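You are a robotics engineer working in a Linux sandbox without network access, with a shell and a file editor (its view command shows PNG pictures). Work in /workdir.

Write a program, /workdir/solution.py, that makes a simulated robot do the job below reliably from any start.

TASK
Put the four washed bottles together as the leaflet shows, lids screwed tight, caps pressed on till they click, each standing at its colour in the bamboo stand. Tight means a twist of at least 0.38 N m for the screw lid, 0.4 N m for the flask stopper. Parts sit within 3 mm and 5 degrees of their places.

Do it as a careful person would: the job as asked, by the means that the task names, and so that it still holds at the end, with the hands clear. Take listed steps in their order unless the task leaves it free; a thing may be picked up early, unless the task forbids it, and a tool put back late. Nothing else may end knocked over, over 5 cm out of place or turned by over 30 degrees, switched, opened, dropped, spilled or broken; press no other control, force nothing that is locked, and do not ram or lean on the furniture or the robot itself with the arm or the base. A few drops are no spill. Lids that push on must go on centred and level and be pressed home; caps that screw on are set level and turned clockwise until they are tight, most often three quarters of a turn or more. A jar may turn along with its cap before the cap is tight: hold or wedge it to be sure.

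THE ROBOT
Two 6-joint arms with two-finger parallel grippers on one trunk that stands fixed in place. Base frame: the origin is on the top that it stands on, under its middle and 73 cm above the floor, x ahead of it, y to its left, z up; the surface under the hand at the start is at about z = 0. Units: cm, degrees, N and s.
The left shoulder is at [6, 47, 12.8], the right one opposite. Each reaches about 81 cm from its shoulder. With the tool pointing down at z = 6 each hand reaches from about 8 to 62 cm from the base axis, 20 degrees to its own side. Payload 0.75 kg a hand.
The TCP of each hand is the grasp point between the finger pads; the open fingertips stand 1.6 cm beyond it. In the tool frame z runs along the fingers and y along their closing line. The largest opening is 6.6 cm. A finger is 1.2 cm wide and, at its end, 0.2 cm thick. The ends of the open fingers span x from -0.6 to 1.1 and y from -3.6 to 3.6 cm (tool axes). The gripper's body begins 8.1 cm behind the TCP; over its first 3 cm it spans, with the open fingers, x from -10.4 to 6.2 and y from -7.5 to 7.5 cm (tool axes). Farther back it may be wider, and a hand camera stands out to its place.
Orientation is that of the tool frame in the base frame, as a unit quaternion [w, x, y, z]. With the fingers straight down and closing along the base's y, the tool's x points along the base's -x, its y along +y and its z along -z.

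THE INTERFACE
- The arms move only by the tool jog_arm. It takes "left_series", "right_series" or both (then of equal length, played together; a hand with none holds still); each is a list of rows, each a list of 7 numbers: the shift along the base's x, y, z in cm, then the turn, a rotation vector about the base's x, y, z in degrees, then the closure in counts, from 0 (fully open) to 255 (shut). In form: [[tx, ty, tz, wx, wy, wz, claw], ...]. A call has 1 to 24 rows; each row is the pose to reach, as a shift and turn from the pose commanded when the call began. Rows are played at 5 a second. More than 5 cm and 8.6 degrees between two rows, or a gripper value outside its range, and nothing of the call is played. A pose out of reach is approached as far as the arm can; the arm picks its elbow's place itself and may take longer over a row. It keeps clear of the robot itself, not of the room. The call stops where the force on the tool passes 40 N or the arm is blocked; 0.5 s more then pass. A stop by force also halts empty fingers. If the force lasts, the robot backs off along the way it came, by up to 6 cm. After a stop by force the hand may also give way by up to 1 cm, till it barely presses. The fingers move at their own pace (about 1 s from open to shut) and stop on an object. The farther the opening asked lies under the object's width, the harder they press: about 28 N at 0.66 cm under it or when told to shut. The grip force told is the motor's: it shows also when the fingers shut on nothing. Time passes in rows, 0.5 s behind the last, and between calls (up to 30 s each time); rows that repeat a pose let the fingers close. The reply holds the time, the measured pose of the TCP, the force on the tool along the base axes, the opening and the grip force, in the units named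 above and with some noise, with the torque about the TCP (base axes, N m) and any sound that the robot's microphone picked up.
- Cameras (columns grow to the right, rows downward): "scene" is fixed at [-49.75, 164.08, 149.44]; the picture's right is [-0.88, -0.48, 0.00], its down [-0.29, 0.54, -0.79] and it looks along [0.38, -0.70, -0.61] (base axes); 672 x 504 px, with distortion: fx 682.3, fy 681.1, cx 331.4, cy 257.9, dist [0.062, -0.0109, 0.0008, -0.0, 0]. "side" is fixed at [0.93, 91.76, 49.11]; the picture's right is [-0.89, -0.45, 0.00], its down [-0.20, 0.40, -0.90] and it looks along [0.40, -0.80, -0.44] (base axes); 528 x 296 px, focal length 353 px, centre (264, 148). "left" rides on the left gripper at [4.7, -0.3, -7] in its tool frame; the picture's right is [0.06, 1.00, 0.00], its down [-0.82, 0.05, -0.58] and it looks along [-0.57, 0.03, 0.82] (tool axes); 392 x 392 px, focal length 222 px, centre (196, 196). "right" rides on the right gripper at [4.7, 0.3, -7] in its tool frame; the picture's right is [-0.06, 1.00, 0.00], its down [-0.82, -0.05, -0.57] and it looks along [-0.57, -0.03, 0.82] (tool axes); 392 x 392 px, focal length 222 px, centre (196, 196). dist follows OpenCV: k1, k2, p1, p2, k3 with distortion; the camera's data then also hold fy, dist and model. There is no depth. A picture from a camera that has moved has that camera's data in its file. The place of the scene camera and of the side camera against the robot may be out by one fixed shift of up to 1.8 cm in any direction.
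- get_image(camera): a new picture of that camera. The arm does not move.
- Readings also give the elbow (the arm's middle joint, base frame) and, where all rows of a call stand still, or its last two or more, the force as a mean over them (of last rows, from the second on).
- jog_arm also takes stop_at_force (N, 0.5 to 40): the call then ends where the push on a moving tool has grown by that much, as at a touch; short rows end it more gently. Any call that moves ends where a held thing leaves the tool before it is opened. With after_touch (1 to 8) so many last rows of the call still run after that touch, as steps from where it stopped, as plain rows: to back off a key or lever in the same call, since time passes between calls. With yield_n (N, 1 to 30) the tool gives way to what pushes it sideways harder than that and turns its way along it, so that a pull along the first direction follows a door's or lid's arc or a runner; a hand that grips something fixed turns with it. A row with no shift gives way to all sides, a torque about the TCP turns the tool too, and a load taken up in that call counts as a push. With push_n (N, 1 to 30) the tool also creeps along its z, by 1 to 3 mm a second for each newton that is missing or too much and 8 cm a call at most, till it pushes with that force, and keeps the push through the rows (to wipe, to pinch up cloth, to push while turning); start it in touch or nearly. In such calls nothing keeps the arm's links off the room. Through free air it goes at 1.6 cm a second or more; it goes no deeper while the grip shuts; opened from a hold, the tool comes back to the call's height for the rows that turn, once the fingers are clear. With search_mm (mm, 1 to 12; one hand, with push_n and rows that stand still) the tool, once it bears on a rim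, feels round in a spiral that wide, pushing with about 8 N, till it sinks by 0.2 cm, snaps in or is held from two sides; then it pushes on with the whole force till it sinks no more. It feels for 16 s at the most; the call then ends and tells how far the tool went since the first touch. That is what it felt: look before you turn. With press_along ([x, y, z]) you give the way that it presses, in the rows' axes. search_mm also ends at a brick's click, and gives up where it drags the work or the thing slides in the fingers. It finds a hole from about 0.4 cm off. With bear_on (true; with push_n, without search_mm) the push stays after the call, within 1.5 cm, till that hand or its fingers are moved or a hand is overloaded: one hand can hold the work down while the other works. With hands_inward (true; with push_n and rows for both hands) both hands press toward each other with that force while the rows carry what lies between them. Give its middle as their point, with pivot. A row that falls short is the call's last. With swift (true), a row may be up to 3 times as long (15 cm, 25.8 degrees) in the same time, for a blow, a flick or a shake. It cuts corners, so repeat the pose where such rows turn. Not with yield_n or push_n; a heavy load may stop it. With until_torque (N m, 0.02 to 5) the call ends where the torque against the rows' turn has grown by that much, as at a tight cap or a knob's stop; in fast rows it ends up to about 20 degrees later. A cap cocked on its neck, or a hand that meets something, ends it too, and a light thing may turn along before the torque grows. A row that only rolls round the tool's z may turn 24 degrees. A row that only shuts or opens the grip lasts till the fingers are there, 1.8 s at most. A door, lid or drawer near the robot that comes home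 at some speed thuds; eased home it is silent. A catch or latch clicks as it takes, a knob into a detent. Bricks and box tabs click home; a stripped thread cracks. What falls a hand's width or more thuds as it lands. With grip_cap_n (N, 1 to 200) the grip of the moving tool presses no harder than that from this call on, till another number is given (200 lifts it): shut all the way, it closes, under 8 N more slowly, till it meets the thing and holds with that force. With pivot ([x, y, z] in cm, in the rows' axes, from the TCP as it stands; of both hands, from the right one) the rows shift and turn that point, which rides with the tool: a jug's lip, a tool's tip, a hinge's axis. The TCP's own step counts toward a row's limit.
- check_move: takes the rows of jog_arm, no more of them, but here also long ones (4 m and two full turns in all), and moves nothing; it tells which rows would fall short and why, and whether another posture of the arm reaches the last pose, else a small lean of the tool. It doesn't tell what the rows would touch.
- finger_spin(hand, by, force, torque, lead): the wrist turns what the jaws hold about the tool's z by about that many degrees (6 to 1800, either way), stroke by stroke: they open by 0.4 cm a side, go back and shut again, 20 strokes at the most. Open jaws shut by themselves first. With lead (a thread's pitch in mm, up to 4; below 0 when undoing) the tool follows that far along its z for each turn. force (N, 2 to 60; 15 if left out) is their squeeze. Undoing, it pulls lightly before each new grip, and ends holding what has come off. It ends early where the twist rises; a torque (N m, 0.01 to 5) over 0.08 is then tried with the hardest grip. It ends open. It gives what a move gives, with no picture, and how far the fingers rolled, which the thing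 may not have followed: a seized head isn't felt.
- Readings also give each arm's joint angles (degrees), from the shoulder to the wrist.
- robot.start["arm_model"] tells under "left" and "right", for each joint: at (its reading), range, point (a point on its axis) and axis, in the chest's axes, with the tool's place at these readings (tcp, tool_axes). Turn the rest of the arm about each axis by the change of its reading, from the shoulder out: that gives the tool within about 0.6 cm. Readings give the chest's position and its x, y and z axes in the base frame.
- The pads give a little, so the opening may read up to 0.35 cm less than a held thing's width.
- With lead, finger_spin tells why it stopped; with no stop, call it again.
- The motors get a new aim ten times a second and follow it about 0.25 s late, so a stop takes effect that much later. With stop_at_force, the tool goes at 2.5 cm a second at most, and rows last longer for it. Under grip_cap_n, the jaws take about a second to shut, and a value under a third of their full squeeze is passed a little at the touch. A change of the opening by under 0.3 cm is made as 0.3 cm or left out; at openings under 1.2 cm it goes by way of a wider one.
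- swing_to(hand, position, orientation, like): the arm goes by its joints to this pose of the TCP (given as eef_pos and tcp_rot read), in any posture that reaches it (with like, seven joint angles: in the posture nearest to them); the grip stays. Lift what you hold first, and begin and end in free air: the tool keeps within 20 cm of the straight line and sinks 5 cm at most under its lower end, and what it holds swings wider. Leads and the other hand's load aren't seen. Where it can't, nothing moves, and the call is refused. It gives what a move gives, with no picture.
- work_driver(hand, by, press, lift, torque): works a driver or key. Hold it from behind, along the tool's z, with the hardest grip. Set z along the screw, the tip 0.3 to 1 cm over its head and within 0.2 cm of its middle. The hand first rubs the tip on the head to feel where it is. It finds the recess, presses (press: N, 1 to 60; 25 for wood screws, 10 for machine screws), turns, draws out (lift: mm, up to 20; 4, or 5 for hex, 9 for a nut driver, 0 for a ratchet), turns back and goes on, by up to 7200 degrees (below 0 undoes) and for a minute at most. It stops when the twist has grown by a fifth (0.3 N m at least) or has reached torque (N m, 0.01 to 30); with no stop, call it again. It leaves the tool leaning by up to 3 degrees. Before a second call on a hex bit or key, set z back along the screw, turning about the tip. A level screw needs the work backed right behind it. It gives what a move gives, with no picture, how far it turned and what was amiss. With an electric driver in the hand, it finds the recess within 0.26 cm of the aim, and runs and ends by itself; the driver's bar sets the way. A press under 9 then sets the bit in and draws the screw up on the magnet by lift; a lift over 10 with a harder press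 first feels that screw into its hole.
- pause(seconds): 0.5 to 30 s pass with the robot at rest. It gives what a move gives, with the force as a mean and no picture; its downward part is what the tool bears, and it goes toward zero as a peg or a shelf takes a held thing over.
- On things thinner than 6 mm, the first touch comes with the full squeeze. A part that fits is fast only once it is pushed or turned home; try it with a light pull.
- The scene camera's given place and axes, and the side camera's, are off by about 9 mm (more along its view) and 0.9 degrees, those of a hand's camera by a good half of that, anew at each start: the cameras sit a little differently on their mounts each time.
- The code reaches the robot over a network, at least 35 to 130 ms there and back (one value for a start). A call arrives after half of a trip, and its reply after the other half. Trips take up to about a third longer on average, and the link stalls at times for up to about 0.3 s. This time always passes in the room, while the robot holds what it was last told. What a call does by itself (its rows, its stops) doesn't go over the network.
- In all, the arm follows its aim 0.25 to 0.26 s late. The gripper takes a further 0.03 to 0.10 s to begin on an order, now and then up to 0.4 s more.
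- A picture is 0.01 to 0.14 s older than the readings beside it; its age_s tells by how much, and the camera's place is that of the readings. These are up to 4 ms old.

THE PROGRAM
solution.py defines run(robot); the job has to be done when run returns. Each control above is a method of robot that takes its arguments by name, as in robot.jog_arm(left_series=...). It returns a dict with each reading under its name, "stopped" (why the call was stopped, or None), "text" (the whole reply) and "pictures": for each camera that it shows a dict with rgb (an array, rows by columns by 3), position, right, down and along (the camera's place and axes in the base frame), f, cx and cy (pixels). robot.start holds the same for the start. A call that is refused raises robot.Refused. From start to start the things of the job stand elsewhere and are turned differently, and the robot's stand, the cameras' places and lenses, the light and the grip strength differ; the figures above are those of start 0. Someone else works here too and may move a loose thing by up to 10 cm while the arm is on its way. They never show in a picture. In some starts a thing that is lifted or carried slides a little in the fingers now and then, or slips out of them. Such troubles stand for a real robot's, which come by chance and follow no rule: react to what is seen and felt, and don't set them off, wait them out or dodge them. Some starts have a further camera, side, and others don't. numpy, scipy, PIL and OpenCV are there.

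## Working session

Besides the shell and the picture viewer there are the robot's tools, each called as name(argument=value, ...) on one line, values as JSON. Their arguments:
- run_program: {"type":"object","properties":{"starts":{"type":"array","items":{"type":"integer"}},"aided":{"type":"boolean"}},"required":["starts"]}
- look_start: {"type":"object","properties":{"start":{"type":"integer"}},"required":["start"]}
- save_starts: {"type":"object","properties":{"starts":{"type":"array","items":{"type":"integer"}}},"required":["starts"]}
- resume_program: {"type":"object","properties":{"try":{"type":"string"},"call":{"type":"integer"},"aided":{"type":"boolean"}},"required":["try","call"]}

Start 0 reads:
t: 0.0
left_eef_pos: [33.77, 10.73, 22.2]
left_tcp_rot: [-0.004, 0.001, 1.0, 0.005]
left_contact_force: [0.2, 0.4, -0.1]
left_torque: [0.03, 0.05, -0.01]
left_gripper_width: 6.6
left_finger_force: 0.0
left_joint angles: [52.6, 20.6, 0.0, 63.0, 0.0, 97.2, 52.5]
left_elbow: [15.79, 34.21, 38.8]
right_eef_pos: [28.56, -21.01, 30.01]
right_tcp_rot: [-0.002, -0.001, 1.0, -0.004]
right_contact_force: [0.1, 0.1, -0.5]
right_torque: [-0.04, 0.03, 0.02]
right_gripper_width: 6.6
right_finger_force: 0.1
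right_joint angles: [49.1, -0.9, 0.0, 77.2, 0.0, 104.3, 49.0]
right_elbow: [9.62, -42.9, 42.91]
chest position: [-0.01, -0.01, 12.81]
chest axes: [[1.0, -0.0002, 0.0], [0.0002, 1.0, 0.0], [0.0, 0.0, 1.0]]
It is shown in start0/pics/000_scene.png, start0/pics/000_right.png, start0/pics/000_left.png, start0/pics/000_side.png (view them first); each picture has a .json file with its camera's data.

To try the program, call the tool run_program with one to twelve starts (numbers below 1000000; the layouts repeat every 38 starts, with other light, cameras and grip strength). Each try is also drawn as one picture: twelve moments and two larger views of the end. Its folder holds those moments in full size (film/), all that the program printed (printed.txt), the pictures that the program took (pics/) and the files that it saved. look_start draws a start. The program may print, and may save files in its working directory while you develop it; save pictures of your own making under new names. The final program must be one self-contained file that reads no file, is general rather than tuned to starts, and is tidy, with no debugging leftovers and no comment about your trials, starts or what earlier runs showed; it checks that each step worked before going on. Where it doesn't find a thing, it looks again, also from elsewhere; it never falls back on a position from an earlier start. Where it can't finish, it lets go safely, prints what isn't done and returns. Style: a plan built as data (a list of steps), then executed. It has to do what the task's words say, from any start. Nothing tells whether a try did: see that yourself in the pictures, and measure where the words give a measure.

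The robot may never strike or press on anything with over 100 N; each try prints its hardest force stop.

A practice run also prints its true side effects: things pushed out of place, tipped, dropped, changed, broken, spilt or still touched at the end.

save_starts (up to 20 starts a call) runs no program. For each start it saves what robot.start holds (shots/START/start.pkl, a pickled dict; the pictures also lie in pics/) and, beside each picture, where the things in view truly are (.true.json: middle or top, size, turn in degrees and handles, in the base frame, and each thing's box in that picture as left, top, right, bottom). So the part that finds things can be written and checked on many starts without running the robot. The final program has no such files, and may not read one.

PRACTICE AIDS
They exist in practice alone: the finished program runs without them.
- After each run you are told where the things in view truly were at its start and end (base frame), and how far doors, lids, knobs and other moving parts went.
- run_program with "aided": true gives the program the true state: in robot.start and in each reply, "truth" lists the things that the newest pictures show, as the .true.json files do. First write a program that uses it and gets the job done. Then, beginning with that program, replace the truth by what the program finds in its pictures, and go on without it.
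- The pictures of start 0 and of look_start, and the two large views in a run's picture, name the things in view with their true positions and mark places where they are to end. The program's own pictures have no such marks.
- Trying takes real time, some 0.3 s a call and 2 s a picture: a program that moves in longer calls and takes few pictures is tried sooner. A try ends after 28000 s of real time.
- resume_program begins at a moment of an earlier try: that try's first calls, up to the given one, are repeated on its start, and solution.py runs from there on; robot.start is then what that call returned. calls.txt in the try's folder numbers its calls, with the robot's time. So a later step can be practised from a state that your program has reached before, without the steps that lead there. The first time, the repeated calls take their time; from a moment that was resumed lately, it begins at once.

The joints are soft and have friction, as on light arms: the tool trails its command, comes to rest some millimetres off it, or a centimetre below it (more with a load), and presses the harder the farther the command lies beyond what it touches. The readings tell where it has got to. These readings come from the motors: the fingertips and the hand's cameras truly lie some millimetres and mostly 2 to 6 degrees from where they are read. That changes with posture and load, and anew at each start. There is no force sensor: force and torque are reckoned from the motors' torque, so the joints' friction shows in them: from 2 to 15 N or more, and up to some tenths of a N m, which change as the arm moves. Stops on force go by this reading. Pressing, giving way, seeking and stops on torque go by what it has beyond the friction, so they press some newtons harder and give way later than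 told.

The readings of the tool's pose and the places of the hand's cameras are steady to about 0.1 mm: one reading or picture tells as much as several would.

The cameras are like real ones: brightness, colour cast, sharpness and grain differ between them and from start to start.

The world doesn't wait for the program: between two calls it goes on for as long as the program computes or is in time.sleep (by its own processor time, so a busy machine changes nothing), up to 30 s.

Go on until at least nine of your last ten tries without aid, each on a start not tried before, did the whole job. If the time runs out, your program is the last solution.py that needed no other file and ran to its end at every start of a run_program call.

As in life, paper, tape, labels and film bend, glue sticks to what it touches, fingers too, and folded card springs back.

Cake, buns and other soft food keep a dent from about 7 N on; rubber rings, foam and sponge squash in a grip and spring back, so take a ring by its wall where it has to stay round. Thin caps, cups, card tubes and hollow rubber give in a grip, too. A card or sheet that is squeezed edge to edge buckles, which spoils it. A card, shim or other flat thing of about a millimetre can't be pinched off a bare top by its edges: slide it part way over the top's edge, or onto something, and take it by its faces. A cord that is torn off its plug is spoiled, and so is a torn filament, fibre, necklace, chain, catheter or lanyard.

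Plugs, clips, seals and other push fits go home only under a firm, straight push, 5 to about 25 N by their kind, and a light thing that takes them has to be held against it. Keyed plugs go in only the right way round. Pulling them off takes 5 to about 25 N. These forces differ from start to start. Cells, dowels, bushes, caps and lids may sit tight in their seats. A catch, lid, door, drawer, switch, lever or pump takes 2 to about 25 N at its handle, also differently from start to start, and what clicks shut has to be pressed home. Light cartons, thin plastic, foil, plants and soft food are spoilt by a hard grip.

```bash
cd /workdir; ls -laR . | head -60; nproc; free -g; python3 -c "import sys, numpy, scipy, cv2, PIL; print(sys.version, numpy.__version__, scipy.__version__, cv2.__version__, PIL.__version__)"; pip list 2>/dev/null
```

```text
.:
total 16
drwxr-xr-x  4 agent agent 4096 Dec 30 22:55 .
drwxr-xr-x 22 root  root  4096 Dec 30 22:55 ..
drwxr-xr-x  2 agent agent 4096 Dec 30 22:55 pics
drwxr-xr-x  3 agent agent 4096 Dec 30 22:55 start0

./pics:
total 8
drwxr-xr-x 2 agent agent 4096 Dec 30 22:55 .
drwxr-xr-x 4 agent agent 4096 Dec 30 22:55 ..

./start0:
total 12
drwxr-xr-x 3 agent agent 4096 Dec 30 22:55 .
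drwxr-xr-x 4 agent agent 4096 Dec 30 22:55 ..
drwxr-xr-x 2 agent agent 4096 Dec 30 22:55 pics

./start0/pics:
total 1200
drwxr-xr-x 2 agent agent   4096 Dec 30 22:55 .
drwxr-xr-x 3 agent agent   4096 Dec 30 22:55 ..
-rw-r--r-- 1 agent agent    195 Jan  1  1970 000_left.json
-rw-r--r-- 1 agent agent 222997 Jan  1  1970 000_left.png
-rw-r--r-- 1 agent agent    194 Jan  1  1970 000_right.json
-rw-r--r-- 1 agent agent 220568 Jan  1  1970 000_right.png
-rw-r--r-- 1 agent agent    274 Jan  1  1970 000_scene.json
-rw-r--r-- 1 agent agent 495620 Jan  1  1970 000_scene.png
-rw-r--r-- 1 agent agent    193 Jan  1  1970 000_side.json
-rw-r--r-- 1 agent agent 254885 Jan  1  1970 000_side.png
2
               total        used        free      shared  buff/cache   available
Mem:               3           0           3           0           0           3
Swap:              0           0           0
3.13.15 (main, Aug  5 2026, 12:25:43) [GCC 15.3.0] 2.3.5 1.16.1 4.12.0 12.3.0
```

View /workdir/start0/pics/000_scene.png

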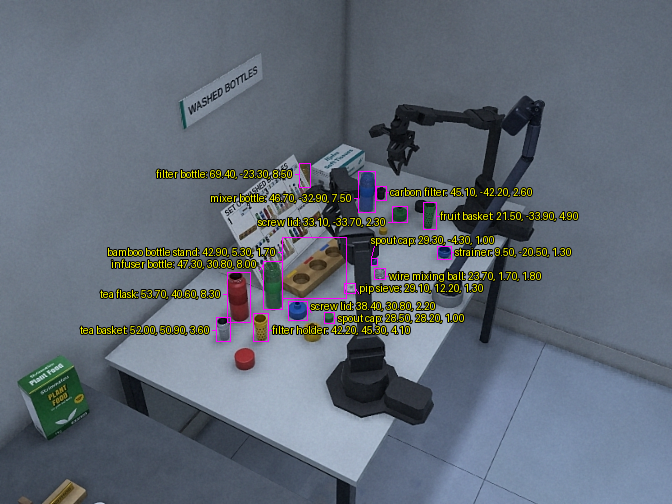

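View /workdir/start0/pics/000_right.png

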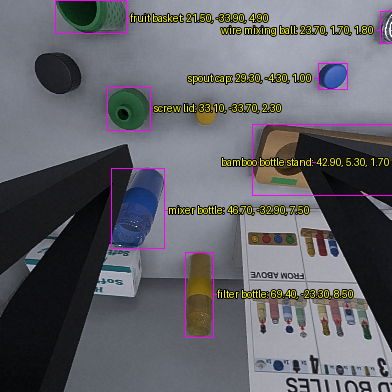

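View /workdir/start0/pics/000_left.png

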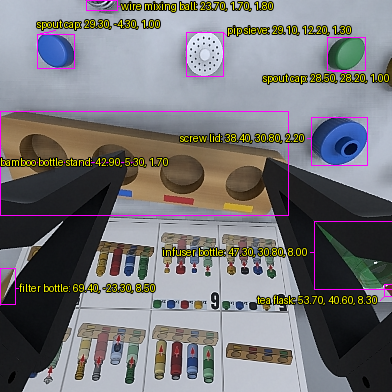

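View /workdir/start0/pics/000_side.png

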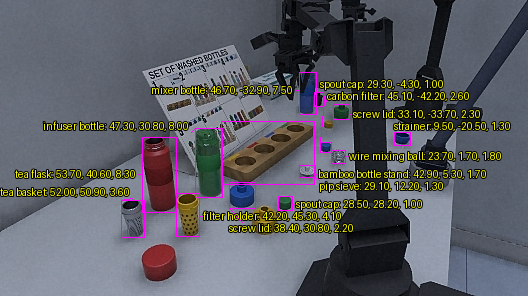

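save_starts(starts=[0,1,2,3,4,5,6,7,8,9,10,11,12,13,14,15,16,17,18,19])

```text
shots/0: start.pkl, pics/000_scene.true.json, pics/000_right.true.json, pics/000_left.true.json, pics/000_side.true.json
shots/1: start.pkl, pics/000_scene.true.json, pics/000_right.true.json, pics/000_left.true.json, pics/000_side.true.json
shots/2: start.pkl, pics/000_scene.true.json, pics/000_right.true.json, pics/000_left.true.json, pics/000_side.true.json
shots/3: start.pkl, pics/000_scene.true.json, pics/000_right.true.json, pics/000_left.true.json, pics/000_side.true.json
shots/4: start.pkl, pics/000_scene.true.json, pics/000_right.true.json, pics/000_left.true.json, pics/000_side.true.json
shots/5: start.pkl, pics/000_scene.true.json, pics/000_right.true.json, pics/000_left.true.json, pics/000_side.true.json
shots/6: start.pkl, pics/000_scene.true.json, pics/000_right.true.json, pics/000_left.true.json, pics/000_side.true.json
shots/7: start.pkl, pics/000_scene.true.json, pics/000_right.true.json, pics/000_left.true.json, pics/000_side.true.json
shots/8: start.pkl, pics/000_scene.true.json, pics/000_right.true.json, pics/000_left.true.json, pics/000_side.true.json
shots/9: start.pkl, pics/000_scene.true.json, pics/000_right.true.json, pics/000_left.true.json, pics/000_side.true.json
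shots/10: start.pkl, pics/000_scene.true.json, pics/000_right.true.json, pics/000_left.true.json, pics/000_side.true.json
shots/11: start.pkl, pics/000_scene.true.json, pics/000_right.true.json, pics/000_left.true.json, pics/000_side.true.json
shots/12: start.pkl, pics/000_scene.true.json, pics/000_right.true.json, pics/000_left.true.json, pics/000_side.true.json
shots/13: start.pkl, pics/000_scene.true.json, pics/000_right.true.json, pics/000_left.true.json, pics/000_side.true.json
shots/14: start.pkl, pics/000_scene.true.json, pics/000_right.true.json, pics/000_left.true.json, pics/000_side.true.json
shots/15: start.pkl, pics/000_scene.true.json, pics/000_right.true.json, pics/000_left.true.json, pics/000_side.true.json
shots/16: start.pkl, pics/000_scene.true.json, pics/000_right.true.json, pics/000_left.true.json, pics/000_side.true.json
shots/17: start.pkl, pics/000_scene.true.json, pics/000_right.true.json, pics/000_left.true.json, pics/000_side.true.json
shots/18: start.pkl, pics/000_scene.true.json, pics/000_right.true.json, pics/000_left.true.json, pics/000_side.true.json
shots/19: start.pkl, pics/000_scene.true.json, pics/000_right.true.json, pics/000_left.true.json, pics/000_side.true.json
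```

```bash
cd /workdir; cat start0/pics/*.json; ls -R shots | head -40
```

```text
{"position": [29.09, 10.42, 29.29], "right": [-0.0576, 0.9982, 0.0114], "down": [0.8208, 0.0409, 0.5697], "along": [0.5682, 0.0422, -0.8218], "f": 222.3, "cx": 196.0, "cy": 196.0, "age_s": 0.095}{"position": [23.85, -20.62, 37.04], "right": [0.059, 0.9983, -0.0078], "down": [0.8206, -0.044, 0.5697], "along": [0.5684, -0.04, -0.8218], "f": 222.3, "cx": 196.0, "cy": 196.0, "age_s": 0.107}{"position": [-49.75, 164.08, 149.44], "right": [-0.8782, -0.4784, 0.0], "down": [-0.2922, 0.5364, -0.7918], "along": [0.3788, -0.6953, -0.6108], "f": 682.3, "cx": 331.4, "cy": 257.9, "fy": 681.1, "dist": [0.062, -0.0109, 0.0008, -0.0, 0], "model": "radial", "age_s": 0.117}{"position": [0.93, 91.76, 49.11], "right": [-0.893, -0.4501, 0.0], "down": [-0.2002, 0.3972, -0.8956], "along": [0.4031, -0.7998, -0.4448], "f": 353.3, "cx": 264.0, "cy": 148.0, "age_s": 0.11}shots:
0
1
10
11
12
13
14
15
16
17
18
19
2
3
4
5
6
7
8
9

shots/0:
pics
start.pkl

shots/0/pics:
000_left.json
000_left.png
000_left.true.json
000_right.json
000_right.png
000_right.true.json
000_scene.json
000_scene.png
000_scene.true.json
000_side.json
000_side.png
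000_side.true.json
```

save_starts(starts=[20,21,22,23,24,25,26,27,28,29,30,31,32,33,34,35,36,37])

```text
shots/20: start.pkl, pics/000_scene.true.json, pics/000_right.true.json, pics/000_left.true.json, pics/000_side.true.json
shots/21: start.pkl, pics/000_scene.true.json, pics/000_right.true.json, pics/000_left.true.json, pics/000_side.true.json
shots/22: start.pkl, pics/000_scene.true.json, pics/000_right.true.json, pics/000_left.true.json, pics/000_side.true.json
shots/23: start.pkl, pics/000_scene.true.json, pics/000_right.true.json, pics/000_left.true.json, pics/000_side.true.json
shots/24: start.pkl, pics/000_scene.true.json, pics/000_right.true.json, pics/000_left.true.json, pics/000_side.true.json
shots/25: start.pkl, pics/000_scene.true.json, pics/000_right.true.json, pics/000_left.true.json, pics/000_side.true.json
shots/26: start.pkl, pics/000_scene.true.json, pics/000_right.true.json, pics/000_left.true.json, pics/000_side.true.json
shots/27: start.pkl, pics/000_scene.true.json, pics/000_right.true.json, pics/000_left.true.json, pics/000_side.true.json
shots/28: start.pkl, pics/000_scene.true.json, pics/000_right.true.json, pics/000_left.true.json, pics/000_side.true.json
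shots/29: start.pkl, pics/000_scene.true.json, pics/000_right.true.json, pics/000_left.true.json, pics/000_side.true.json
shots/30: start.pkl, pics/000_scene.true.json, pics/000_right.true.json, pics/000_left.true.json, pics/000_side.true.json
shots/31: start.pkl, pics/000_scene.true.json, pics/000_right.true.json, pics/000_left.true.json, pics/000_side.true.json
shots/32: start.pkl, pics/000_scene.true.json, pics/000_right.true.json, pics/000_left.true.json, pics/000_side.true.json
shots/33: start.pkl, pics/000_scene.true.json, pics/000_right.true.json, pics/000_left.true.json, pics/000_side.true.json
shots/34: start.pkl, pics/000_scene.true.json, pics/000_right.true.json, pics/000_left.true.json, pics/000_side.true.json
shots/35: start.pkl, pics/000_scene.true.json, pics/000_right.true.json, pics/000_left.true.json, pics/000_side.true.json
shots/36: start.pkl, pics/000_scene.true.json, pics/000_right.true.json, pics/000_left.true.json, pics/000_side.true.json
shots/37: start.pkl, pics/000_scene.true.json, pics/000_right.true.json, pics/000_left.true.json, pics/000_side.true.json
```

```bash
cd /workdir; for c in scene right left side; do cat shots/0/pics/000_$c.true.json; echo; done; python3 -c "
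import pickle
d=pickle.load(open('shots/0/start.pkl','rb'))
for k,v in d.items():
    if k!='pictures': print(k,':',v)
    else:
        for c,p in v.items(): print(c,{a:(b if a!='rgb' else b.shape) for a,b in p.items()})
"
```

```text
{"time_s": 0.0, "things": [{"name": "bamboo bottle stand", "centre": [42.9, 5.3, 1.7], "size": [37.0, 9.4, 3.4], "yaw": 83.0, "tilt": 0, "foot_top_z": [0.0, 3.4], "box": [282, 237, 346, 298]}, {"name": "infuser bottle", "centre": [47.3, 30.8, 8.0], "size": [5.6, 5.6, 16.0], "yaw": -159.0, "tilt": 0, "foot_top_z": [0.0, 16.0], "box": [263, 261, 282, 309]}, {"name": "fruit basket", "centre": [21.5, -33.9, 4.9], "size": [4.7, 4.7, 9.7], "yaw": 70.0, "tilt": 0, "foot_top_z": [0.0, 9.7], "box": [423, 202, 436, 229]}, {"name": "pip sieve", "centre": [29.1, 12.2, 1.3], "size": [4.2, 4.2, 2.5], "yaw": 6.0, "tilt": 0, "foot_top_z": [0.0, 2.5], "box": [344, 283, 355, 293]}, {"name": "mixer bottle", "centre": [46.7, -32.9, 7.5], "size": [5.8, 5.8, 15.0], "yaw": -81.0, "tilt": 0, "foot_top_z": [0.0, 15.0], "box": [358, 171, 375, 212]}, {"name": "wire mixing ball", "centre": [23.7, 1.7, 1.8], "size": [3.8, 3.8, 3.6], "yaw": -16.0, "tilt": 0, "foot_top_z": [0.0, 3.6], "box": [374, 268, 385, 279]}, {"name": "strainer", "centre": [9.5, -20.5, 1.3], "size": [4.9, 4.9, 2.6], "yaw": -157.0, "tilt": 0, "foot_top_z": [0.0, 2.6], "box": [437, 246, 451, 259]}, {"name": "tea flask", "centre": [53.7, 40.6, 8.3], "size": [5.8, 5.8, 16.5], "yaw": -115.0, "tilt": 0, "foot_top_z": [0.0, 16.5], "box": [227, 272, 250, 322]}, {"name": "tea basket", "centre": [52.0, 50.9, 3.6], "size": [4.1, 4.1, 7.2], "yaw": -179.0, "tilt": 0, "foot_top_z": [0.0, 7.2], "box": [216, 317, 230, 341]}, {"name": "filter bottle", "centre": [69.4, -23.3, 8.5], "size": [5.4, 5.4, 17.0], "yaw":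 56.0, "tilt": 0, "foot_top_z": [0.0, 17.0], "box": [299, 163, 310, 187]}, {"name": "filter holder", "centre": [42.2, 45.3, 4.1], "size": [4.5, 4.5, 8.2], "yaw": -38.0, "tilt": 0, "foot_top_z": [0.0, 8.2], "box": [253, 313, 268, 341]}, {"name": "carbon filter", "centre": [45.1, -42.2, 2.6], "size": [3.8, 3.8, 5.2], "yaw": 30.0, "tilt": 0, "foot_top_z": [0.0, 5.2], "box": [376, 186, 386, 200]}, {"name": "screw lid", "centre": [33.1, -33.7, 2.3], "size": [5.6, 5.6, 4.6], "yaw": 72.0, "tilt": 0, "foot_top_z": [0.0, 4.6], "box": [392, 206, 407, 222]}, {"name": "spout cap", "centre": [28.5, 28.2, 1.0], "size": [3.1, 3.1, 1.9], "yaw": -81.0, "tilt": 0, "foot_top_z": [0.0, 1.9], "box": [324, 312, 334, 323]}, {"name": "screw lid", "centre": [38.4, 30.8, 2.2], "size": [5.8, 5.8, 4.4], "yaw": 118.0, "tilt": 0, "foot_top_z": [0.0, 4.4], "box": [288, 301, 307, 320]}, {"name": "spout cap", "centre": [29.3, -4.3, 1.0], "size": [3.1, 3.1, 1.9], "yaw": 77.0, "tilt": 0, "foot_top_z": [0.0, 1.9], "box": [371, 258, 377, 265]}]}
{"time_s": 0.0, "things": [{"name": "bamboo bottle stand", "centre": [42.9, 5.3, 1.7], "size": [37.0, 9.4, 3.4], "yaw": 83.0, "tilt": 0, "foot_top_z": [0.0, 3.4], "box": [252, 124, 392, 195]}, {"name": "infuser bottle", "centre": [47.3, 30.8, 8.0], "size": [5.6, 5.6, 16.0], "yaw": -159.0, "tilt": 0, "foot_top_z": [0.0, 16.0]}, {"name": "fruit basket", "centre": [21.5, -33.9, 4.9], "size": [4.7, 4.7, 9.7], "yaw": 70.0, "tilt": 0, "foot_top_z": [0.0, 9.7], "box": [55, 0, 126, 33]}, {"name": "pip sieve", "centre": [29.1, 12.2, 1.3], "size": [4.2, 4.2, 2.5], "yaw": 6.0, "tilt": 0, "foot_top_z": [0.0, 2.5]}, {"name": "mixer bottle", "centre": [46.7, -32.9, 7.5], "size": [5.8, 5.8, 15.0], "yaw": -81.0, "tilt": 0, "foot_top_z": [0.0, 15.0], "box": [111, 168, 164, 248]}, {"name":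 "wire mixing ball", "centre": [23.7, 1.7, 1.8], "size": [3.8, 3.8, 3.6], "yaw": -16.0, "tilt": 0, "foot_top_z": [0.0, 3.6], "box": [380, 11, 392, 43]}, {"name": "strainer", "centre": [9.5, -20.5, 1.3], "size": [4.9, 4.9, 2.6], "yaw": -157.0, "tilt": 0, "foot_top_z": [0.0, 2.6]}, {"name": "tea flask", "centre": [53.7, 40.6, 8.3], "size": [5.8, 5.8, 16.5], "yaw": -115.0, "tilt": 0, "foot_top_z": [0.0, 16.5]}, {"name": "tea basket", "centre": [52.0, 50.9, 3.6], "size": [4.1, 4.1, 7.2], "yaw": -179.0, "tilt": 0, "foot_top_z": [0.0, 7.2]}, {"name": "filter bottle", "centre": [69.4, -23.3, 8.5], "size": [5.4, 5.4, 17.0], "yaw": 56.0, "tilt": 0, "foot_top_z": [0.0, 17.0], "box": [185, 252, 213, 337]}, {"name": "filter holder", "centre": [42.2, 45.3, 4.1], "size": [4.5, 4.5, 8.2], "yaw": -38.0, "tilt": 0, "foot_top_z": [0.0, 8.2]}, {"name": "carbon filter", "centre": [45.1, -42.2, 2.6], "size": [3.8, 3.8, 5.2], "yaw": 30.0, "tilt": 0, "foot_top_z": [0.0, 5.2]}, {"name": "screw lid", "centre": [33.1, -33.7, 2.3], "size": [5.6, 5.6, 4.6], "yaw": 72.0, "tilt": 0, "foot_top_z": [0.0, 4.6], "box": [107, 87, 150, 130]}, {"name": "spout cap", "centre": [28.5, 28.2, 1.0], "size": [3.1, 3.1, 1.9], "yaw": -81.0, "tilt": 0, "foot_top_z": [0.0, 1.9]}, {"name": "screw lid", "centre": [38.4, 30.8, 2.2], "size": [5.8, 5.8, 4.4], "yaw": 118.0, "tilt": 0, "foot_top_z": [0.0, 4.4]}, {"name": "spout cap", "centre": [29.3, -4.3, 1.0], "size": [3.1, 3.1, 1.9], "yaw": 77.0, "tilt": 0, "foot_top_z": [0.0, 1.9], "box": [318, 63, 347, 89]}]}
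{"time_s": 0.0, "things": [{"name": "bamboo bottle stand", "centre": [42.9, 5.3, 1.7], "size": [37.0, 9.4, 3.4], "yaw": 83.0, "tilt": 0, "foot_top_z": [0.0, 3.4], "box": [0, 111, 288, 215]}, {"name": "infuser bottle", "centre": [47.3, 30.8, 8.0], "size": [5.6, 5.6, 16.0], "yaw": -159.0, "tilt": 0, "foot_top_z": [0.0, 16.0], "box": [314, 221, 392, 289]}, {"name": "fruit basket", "centre": [21.5, -33.9, 4.9], "size": [4.7, 4.7, 9.7], "yaw": 70.0, "tilt": 0, "foot_top_z": [0.0, 9.7]}, {"name": "pip sieve", "centre": [29.1, 12.2, 1.3], "size": [4.2, 4.2, 2.5], "yaw": 6.0, "tilt": 0, "foot_top_z": [0.0, 2.5], "box": [186, 32, 223, 76]}, {"name": "mixer bottle", "centre": [46.7, -32.9, 7.5], "size": [5.8, 5.8, 15.0], "yaw": -81.0, "tilt": 0, "foot_top_z": [0.0, 15.0]}, {"name": "wire mixing ball", "centre": [23.7, 1.7, 1.8], "size": [3.8, 3.8, 3.6], "yaw": -16.0, "tilt": 0, "foot_top_z": [0.0, 3.6], "box": [86, 0, 117, 10]}, {"name": "strainer", "centre": [9.5, -20.5, 1.3], "size": [4.9, 4.9, 2.6], "yaw": -157.0, "tilt": 0, "foot_top_z": [0.0, 2.6]}, {"name": "tea flask", "centre": [53.7, 40.6, 8.3], "size": [5.8, 5.8, 16.5], "yaw": -115.0, "tilt": 0, "foot_top_z": [0.0, 16.5], "box": [384, 284, 392, 296]}, {"name": "tea basket", "centre": [52.0, 50.9, 3.6], "size": [4.1, 4.1, 7.2], "yaw": -179.0, "tilt": 0, "foot_top_z": [0.0, 7.2]}, {"name": "filter bottle", "centre": [69.4, -23.3, 8.5], "size": [5.4, 5.4, 17.0], "yaw": 56.0, "tilt": 0, "foot_top_z": [0.0, 17.0], "box": [0, 268, 15, 304]}, {"name": "filter holder", "centre": [42.2, 45.3, 4.1], "size": [4.5, 4.5, 8.2], "yaw": -38.0, "tilt": 0, "foot_top_z": [0.0, 8.2]}, {"name": "carbon filter", "centre": [45.1, -42.2, 2.6], "size": [3.8, 3.8, 5.2], "yaw": 30.0, "tilt": 0, "foot_top_z": [0.0, 5.2]}, {"name": "screw lid", "centre":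 [33.1, -33.7, 2.3], "size": [5.6, 5.6, 4.6], "yaw": 72.0, "tilt": 0, "foot_top_z": [0.0, 4.6]}, {"name": "spout cap", "centre": [28.5, 28.2, 1.0], "size": [3.1, 3.1, 1.9], "yaw": -81.0, "tilt": 0, "foot_top_z": [0.0, 1.9], "box": [327, 37, 365, 70]}, {"name": "screw lid", "centre": [38.4, 30.8, 2.2], "size": [5.8, 5.8, 4.4], "yaw": 118.0, "tilt": 0, "foot_top_z": [0.0, 4.4], "box": [311, 117, 367, 165]}, {"name": "spout cap", "centre": [29.3, -4.3, 1.0], "size": [3.1, 3.1, 1.9], "yaw": 77.0, "tilt": 0, "foot_top_z": [0.0, 1.9], "box": [37, 34, 74, 68]}]}
{"time_s": 0.0, "things": [{"name": "bamboo bottle stand", "centre": [42.9, 5.3, 1.7], "size": [37.0, 9.4, 3.4], "yaw": 83.0, "tilt": 0, "foot_top_z": [0.0, 3.4], "box": [221, 121, 314, 184]}, {"name": "infuser bottle", "centre": [47.3, 30.8, 8.0], "size": [5.6, 5.6, 16.0], "yaw": -159.0, "tilt": 0, "foot_top_z": [0.0, 16.0], "box": [195, 128, 222, 197]}, {"name": "fruit basket", "centre": [21.5, -33.9, 4.9], "size": [4.7, 4.7, 9.7], "yaw": 70.0, "tilt": 0, "foot_top_z": [0.0, 9.7]}, {"name": "pip sieve", "centre": [29.1, 12.2, 1.3], "size": [4.2, 4.2, 2.5], "yaw": 6.0, "tilt": 0, "foot_top_z": [0.0, 2.5], "box": [299, 165, 315, 177]}, {"name": "mixer bottle", "centre": [46.7, -32.9, 7.5], "size": [5.8, 5.8, 15.0], "yaw": -81.0, "tilt": 0, "foot_top_z": [0.0, 15.0], "box": [299, 72, 316, 114]}, {"name": "wire mixing ball", "centre": [23.7, 1.7, 1.8], "size": [3.8, 3.8, 3.6], "yaw": -16.0, "tilt": 0, "foot_top_z": [0.0, 3.6], "box": [331, 150, 345, 163]}, {"name": "strainer", "centre": [9.5, -20.5, 1.3], "size": [4.9, 4.9, 2.6], "yaw": -157.0, "tilt": 0, "foot_top_z": [0.0, 2.6], "box": [394, 132, 410, 145]}, {"name": "tea flask", "centre": [53.7, 40.6, 8.3], "size": [5.8, 5.8, 16.5], "yaw": -115.0, "tilt": 0, "foot_top_z":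 [0.0, 16.5], "box": [142, 137, 176, 212]}, {"name": "tea basket", "centre": [52.0, 50.9, 3.6], "size": [4.1, 4.1, 7.2], "yaw": -179.0, "tilt": 0, "foot_top_z": [0.0, 7.2], "box": [121, 200, 144, 237]}, {"name": "filter bottle", "centre": [69.4, -23.3, 8.5], "size": [5.4, 5.4, 17.0], "yaw": 56.0, "tilt": 0, "foot_top_z": [0.0, 17.0]}, {"name": "filter holder", "centre": [42.2, 45.3, 4.1], "size": [4.5, 4.5, 8.2], "yaw": -38.0, "tilt": 0, "foot_top_z": [0.0, 8.2], "box": [176, 193, 199, 236]}, {"name": "carbon filter", "centre": [45.1, -42.2, 2.6], "size": [3.8, 3.8, 5.2], "yaw": 30.0, "tilt": 0, "foot_top_z": [0.0, 5.2], "box": [314, 92, 323, 106]}, {"name": "screw lid", "centre": [33.1, -33.7, 2.3], "size": [5.6, 5.6, 4.6], "yaw": 72.0, "tilt": 0, "foot_top_z": [0.0, 4.6], "box": [333, 104, 349, 119]}, {"name": "spout cap", "centre": [28.5, 28.2, 1.0], "size": [3.1, 3.1, 1.9], "yaw": -81.0, "tilt": 0, "foot_top_z": [0.0, 1.9], "box": [278, 196, 292, 210]}, {"name": "screw lid", "centre": [38.4, 30.8, 2.2], "size": [5.8, 5.8, 4.4], "yaw": 118.0, "tilt": 0, "foot_top_z": [0.0, 4.4], "box": [229, 182, 255, 208]}, {"name": "spout cap", "centre": [29.3, -4.3, 1.0], "size": [3.1, 3.1, 1.9], "yaw": 77.0, "tilt": 0, "foot_top_z": [0.0, 1.9], "box": [320, 142, 331, 152]}]}
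stopped : None
text : t: 0.0
left_eef_pos: [33.77, 10.73, 22.2]
left_tcp_rot: [-0.004, 0.001, 1.0, 0.005]
left_contact_force: [0.2, 0.4, -0.1]
left_torque: [0.03, 0.05, -0.01]
left_gripper_width: 6.6
left_finger_force: 0.0
left_joint angles: [52.6, 20.6, 0.0, 63.0, 0.0, 97.2, 52.5]
left_elbow: [15.79, 34.21, 38.8]
right_eef_pos: [28.56, -21.01, 30.01]
right_tcp_rot: [-0.002, -0.001, 1.0, -0.004]
right_contact_force: [0.1, 0.1, -0.5]
right_torque: [-0.04, 0.03, 0.02]
right_gripper_width: 6.6
right_finger_force: 0.1
right_joint angles: [49.1, -0.9, 0.0, 77.2, 0.0, 104.3, 49.0]
right_elbow: [9.62, -42.9, 42.91]
chest position: [-0.01, -0.01, 12.81]
chest axes: [[1.0, -0.0002, 0.0], [0.0002, 1.0, 0.0], [0.0, 0.0, 1.0]]
t : 0.0
left_eef_pos : [33.77, 10.73, 22.2]
left_tcp_rot : [-0.004, 0.001, 1.0, 0.005]
left_contact_force : [0.2, 0.4, -0.1]
left_torque : [0.03, 0.05, -0.01]
left_gripper_width : 6.6
left_finger_force : 0.0
left_joint angles : [52.6, 20.6, 0.0, 63.0, 0.0, 97.2, 52.5]
left_elbow : [15.79, 34.21, 38.8]
right_eef_pos : [28.56, -21.01, 30.01]
right_tcp_rot : [-0.002, -0.001, 1.0, -0.004]
right_contact_force : [0.1, 0.1, -0.5]
right_torque : [-0.04, 0.03, 0.02]
right_gripper_width : 6.6
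right_finger_force : 0.1
right_joint angles : [49.1, -0.9, 0.0, 77.2, 0.0, 104.3, 49.0]
right_elbow : [9.62, -42.9, 42.91]
chest position : [-0.01, -0.01, 12.81]
chest axes : [[1.0, -0.0002, 0.0], [0.0002, 1.0, 0.0], [0.0, 0.0, 1.0]]
scene {'position': array([-49.75, 164.08, 149.44]), 'right': array([-0.8782, -0.4784,  0.    ]), 'down': array([-0.2922,  0.5364, -0.7918]), 'along': array([ 0.3788, -0.6953, -0.6108]), 'f': 682.3, 'cx': 331.4, 'cy': 257.9, 'fy': 681.1, 'dist': array([ 0.062 , -0.0109,  0.0008, -0.    ,  0.    ]), 'model': 'radial', 'age_s': 0.117, 'rgb': (504, 672, 3)}
right {'position': array([ 23.85, -20.62,  37.04]), 'right': array([ 0.059 ,  0.9983, -0.0078]), 'down': array([ 0.8206, -0.044 ,  0.5697]), 'along': array([ 0.5684, -0.04  , -0.8218]), 'f': 222.3, 'cx': 196.0, 'cy': 196.0, 'age_s': 0.107, 'rgb': (392, 392, 3)}
left {'position': array([29.09, 10.42, 29.29]), 'right': array([-0.0576,  0.9982,  0.0114]), 'down': array([0.8208, 0.0409, 0.5697]), 'along': array([ 0.5682,  0.0422, -0.8218]), 'f': 222.3, 'cx': 196.0, 'cy': 196.0, 'age_s': 0.095, 'rgb': (392, 392, 3)}
side {'position': array([ 0.93, 91.76, 49.11]), 'right': array([-0.893 , -0.4501,  0.    ]), 'down': array([-0.2002,  0.3972, -0.8956]), 'along': array([ 0.4031, -0.7998, -0.4448]), 'f': 353.3, 'cx': 264.0, 'cy': 148.0, 'age_s': 0.11, 'rgb': (296, 528, 3)}
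arm_model : {'left': {'at': [52.57, 20.57, 0.0, 62.96, -0.04, 97.21, 52.46], 'range': [[-175.0, 175.0], [-104.0, 70.0], [0.0, 0.0], [2.0, 178.0], [-175.0, 175.0], [-105.0, 126.0], [-175.0, 175.0]], 'point': [[6.0, 47.0, -4.8], [6.0, 47.0, 0.0], [6.0, 47.0, 0.0], [15.8, 34.2, 26.0], [27.88, 18.42, 28.25], [33.92, 10.53, 29.38], [33.84, 10.64, 18.9]], 'axis': [[0.0, 0.0, -1.0], [0.794, 0.6079, 0.0], [0.0, 0.0, 0.0], [0.794, 0.6079, 0.0], [-0.604, 0.789, -0.1127], [0.794, 0.6079, 0.0006], [0.0074, -0.0107, 0.9999]], 'slides': [False, False, False, False, False, False, False], 'tcp': [33.78, 10.75, 9.41], 'tool_axes': [[-1.0, 0.001, 0.0066], [0.0011, 0.9999, 0.0107], [-0.0066, 0.0107, -0.9999]]}, 'right': {'at': [49.09, -0.89, 0.0, 77.19, -0.01, 104.3, 48.95], 'range': [[-175.0, 175.0], [-104.0, 70.0], [0.0, 0.0], [2.0, 178.0], [-175.0, 175.0], [-105.0, 126.0], [-175.0, 175.0]], 'point': [[6.0, -47.0, -4.8], [6.0, -47.0, 0.0], [6.0, -47.0, 0.0], [9.59, -42.85, 30.09], [22.32, -28.17, 34.83], [28.68, -20.83, 37.2], [28.61, -20.91, 26.72]], 'axis': [[0.0, 0.0, 1.0], [-0.7558, 0.6548, 0.0], [0.0, 0.0, 0.0], [-0.7558, 0.6548, 0.0], [0.6362, 0.7343, 0.2368], [-0.7557, 0.6549, -0.0002], [-0.0067, -0.008, -0.9999]], 'slides': [False, False, False, False, False, False, False], 'tcp': [28.55, -20.99, 17.22], 'tool_axes': [[-1.0, -0.0016, 0.0059], [-0.0016, 1.0, -0.008], [-0.0059, -0.008, -1.0]]}}
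```

```bash
cd /workdir; mkdir -p dev view; cat > dev/montage.py <<'E'
import sys, cv2, numpy as np
def montage(files, out, cols, scale=1.0, labels=None):
    ims=[cv2.imread(f) if isinstance(f,str) else f for f in files]
    ims=[cv2.resize(i,None,fx=scale,fy=scale,interpolation=cv2.INTER_CUBIC if scale>1 else cv2.INTER_AREA) if scale!=1 else i.copy() for i in ims]
    h=max(i.shape[0] for i in ims); w=max(i.shape[1] for i in ims)
    rows=(len(ims)+cols-1)//cols
    M=np.zeros((rows*h,cols*w,3),np.uint8)
    for k,i in enumerate(ims):
        r,c=divmod(k,cols); M[r*h:r*h+i.shape[0],c*w:c*w+i.shape[1]]=i
        if labels: cv2.putText(M,str(labels[k]),(c*w+4,r*h+16),0,0.5,(0,255,255),1)
    cv2.imwrite(out,M)
if __name__=='__main__':
    import os
    montage(sys.argv[4:],sys.argv[1],int(sys.argv[2]),float(sys.argv[3]),[os.path.basename(f)[:-4] for f in sys.argv[4:]])
E
python3 - <<'E'
import sys; sys.path.insert(0,'/workdir/dev')
from montage import *
montage([f'/workdir/shots/{i}/pics/000_scene.png' for i in range(6)],'/workdir/view/a.png',3,1.0,list(range(6)))
montage([f'/workdir/shots/0/pics/000_{c}.png' for c in ('left','right')],'/workdir/view/b.png',2,2.5)
montage([f'/workdir/shots/0/pics/000_side.png'],'/workdir/view/c.png',1,3.5)
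E
ls shots/*/pics/000_side.png | wc -l
```

```text
38
```

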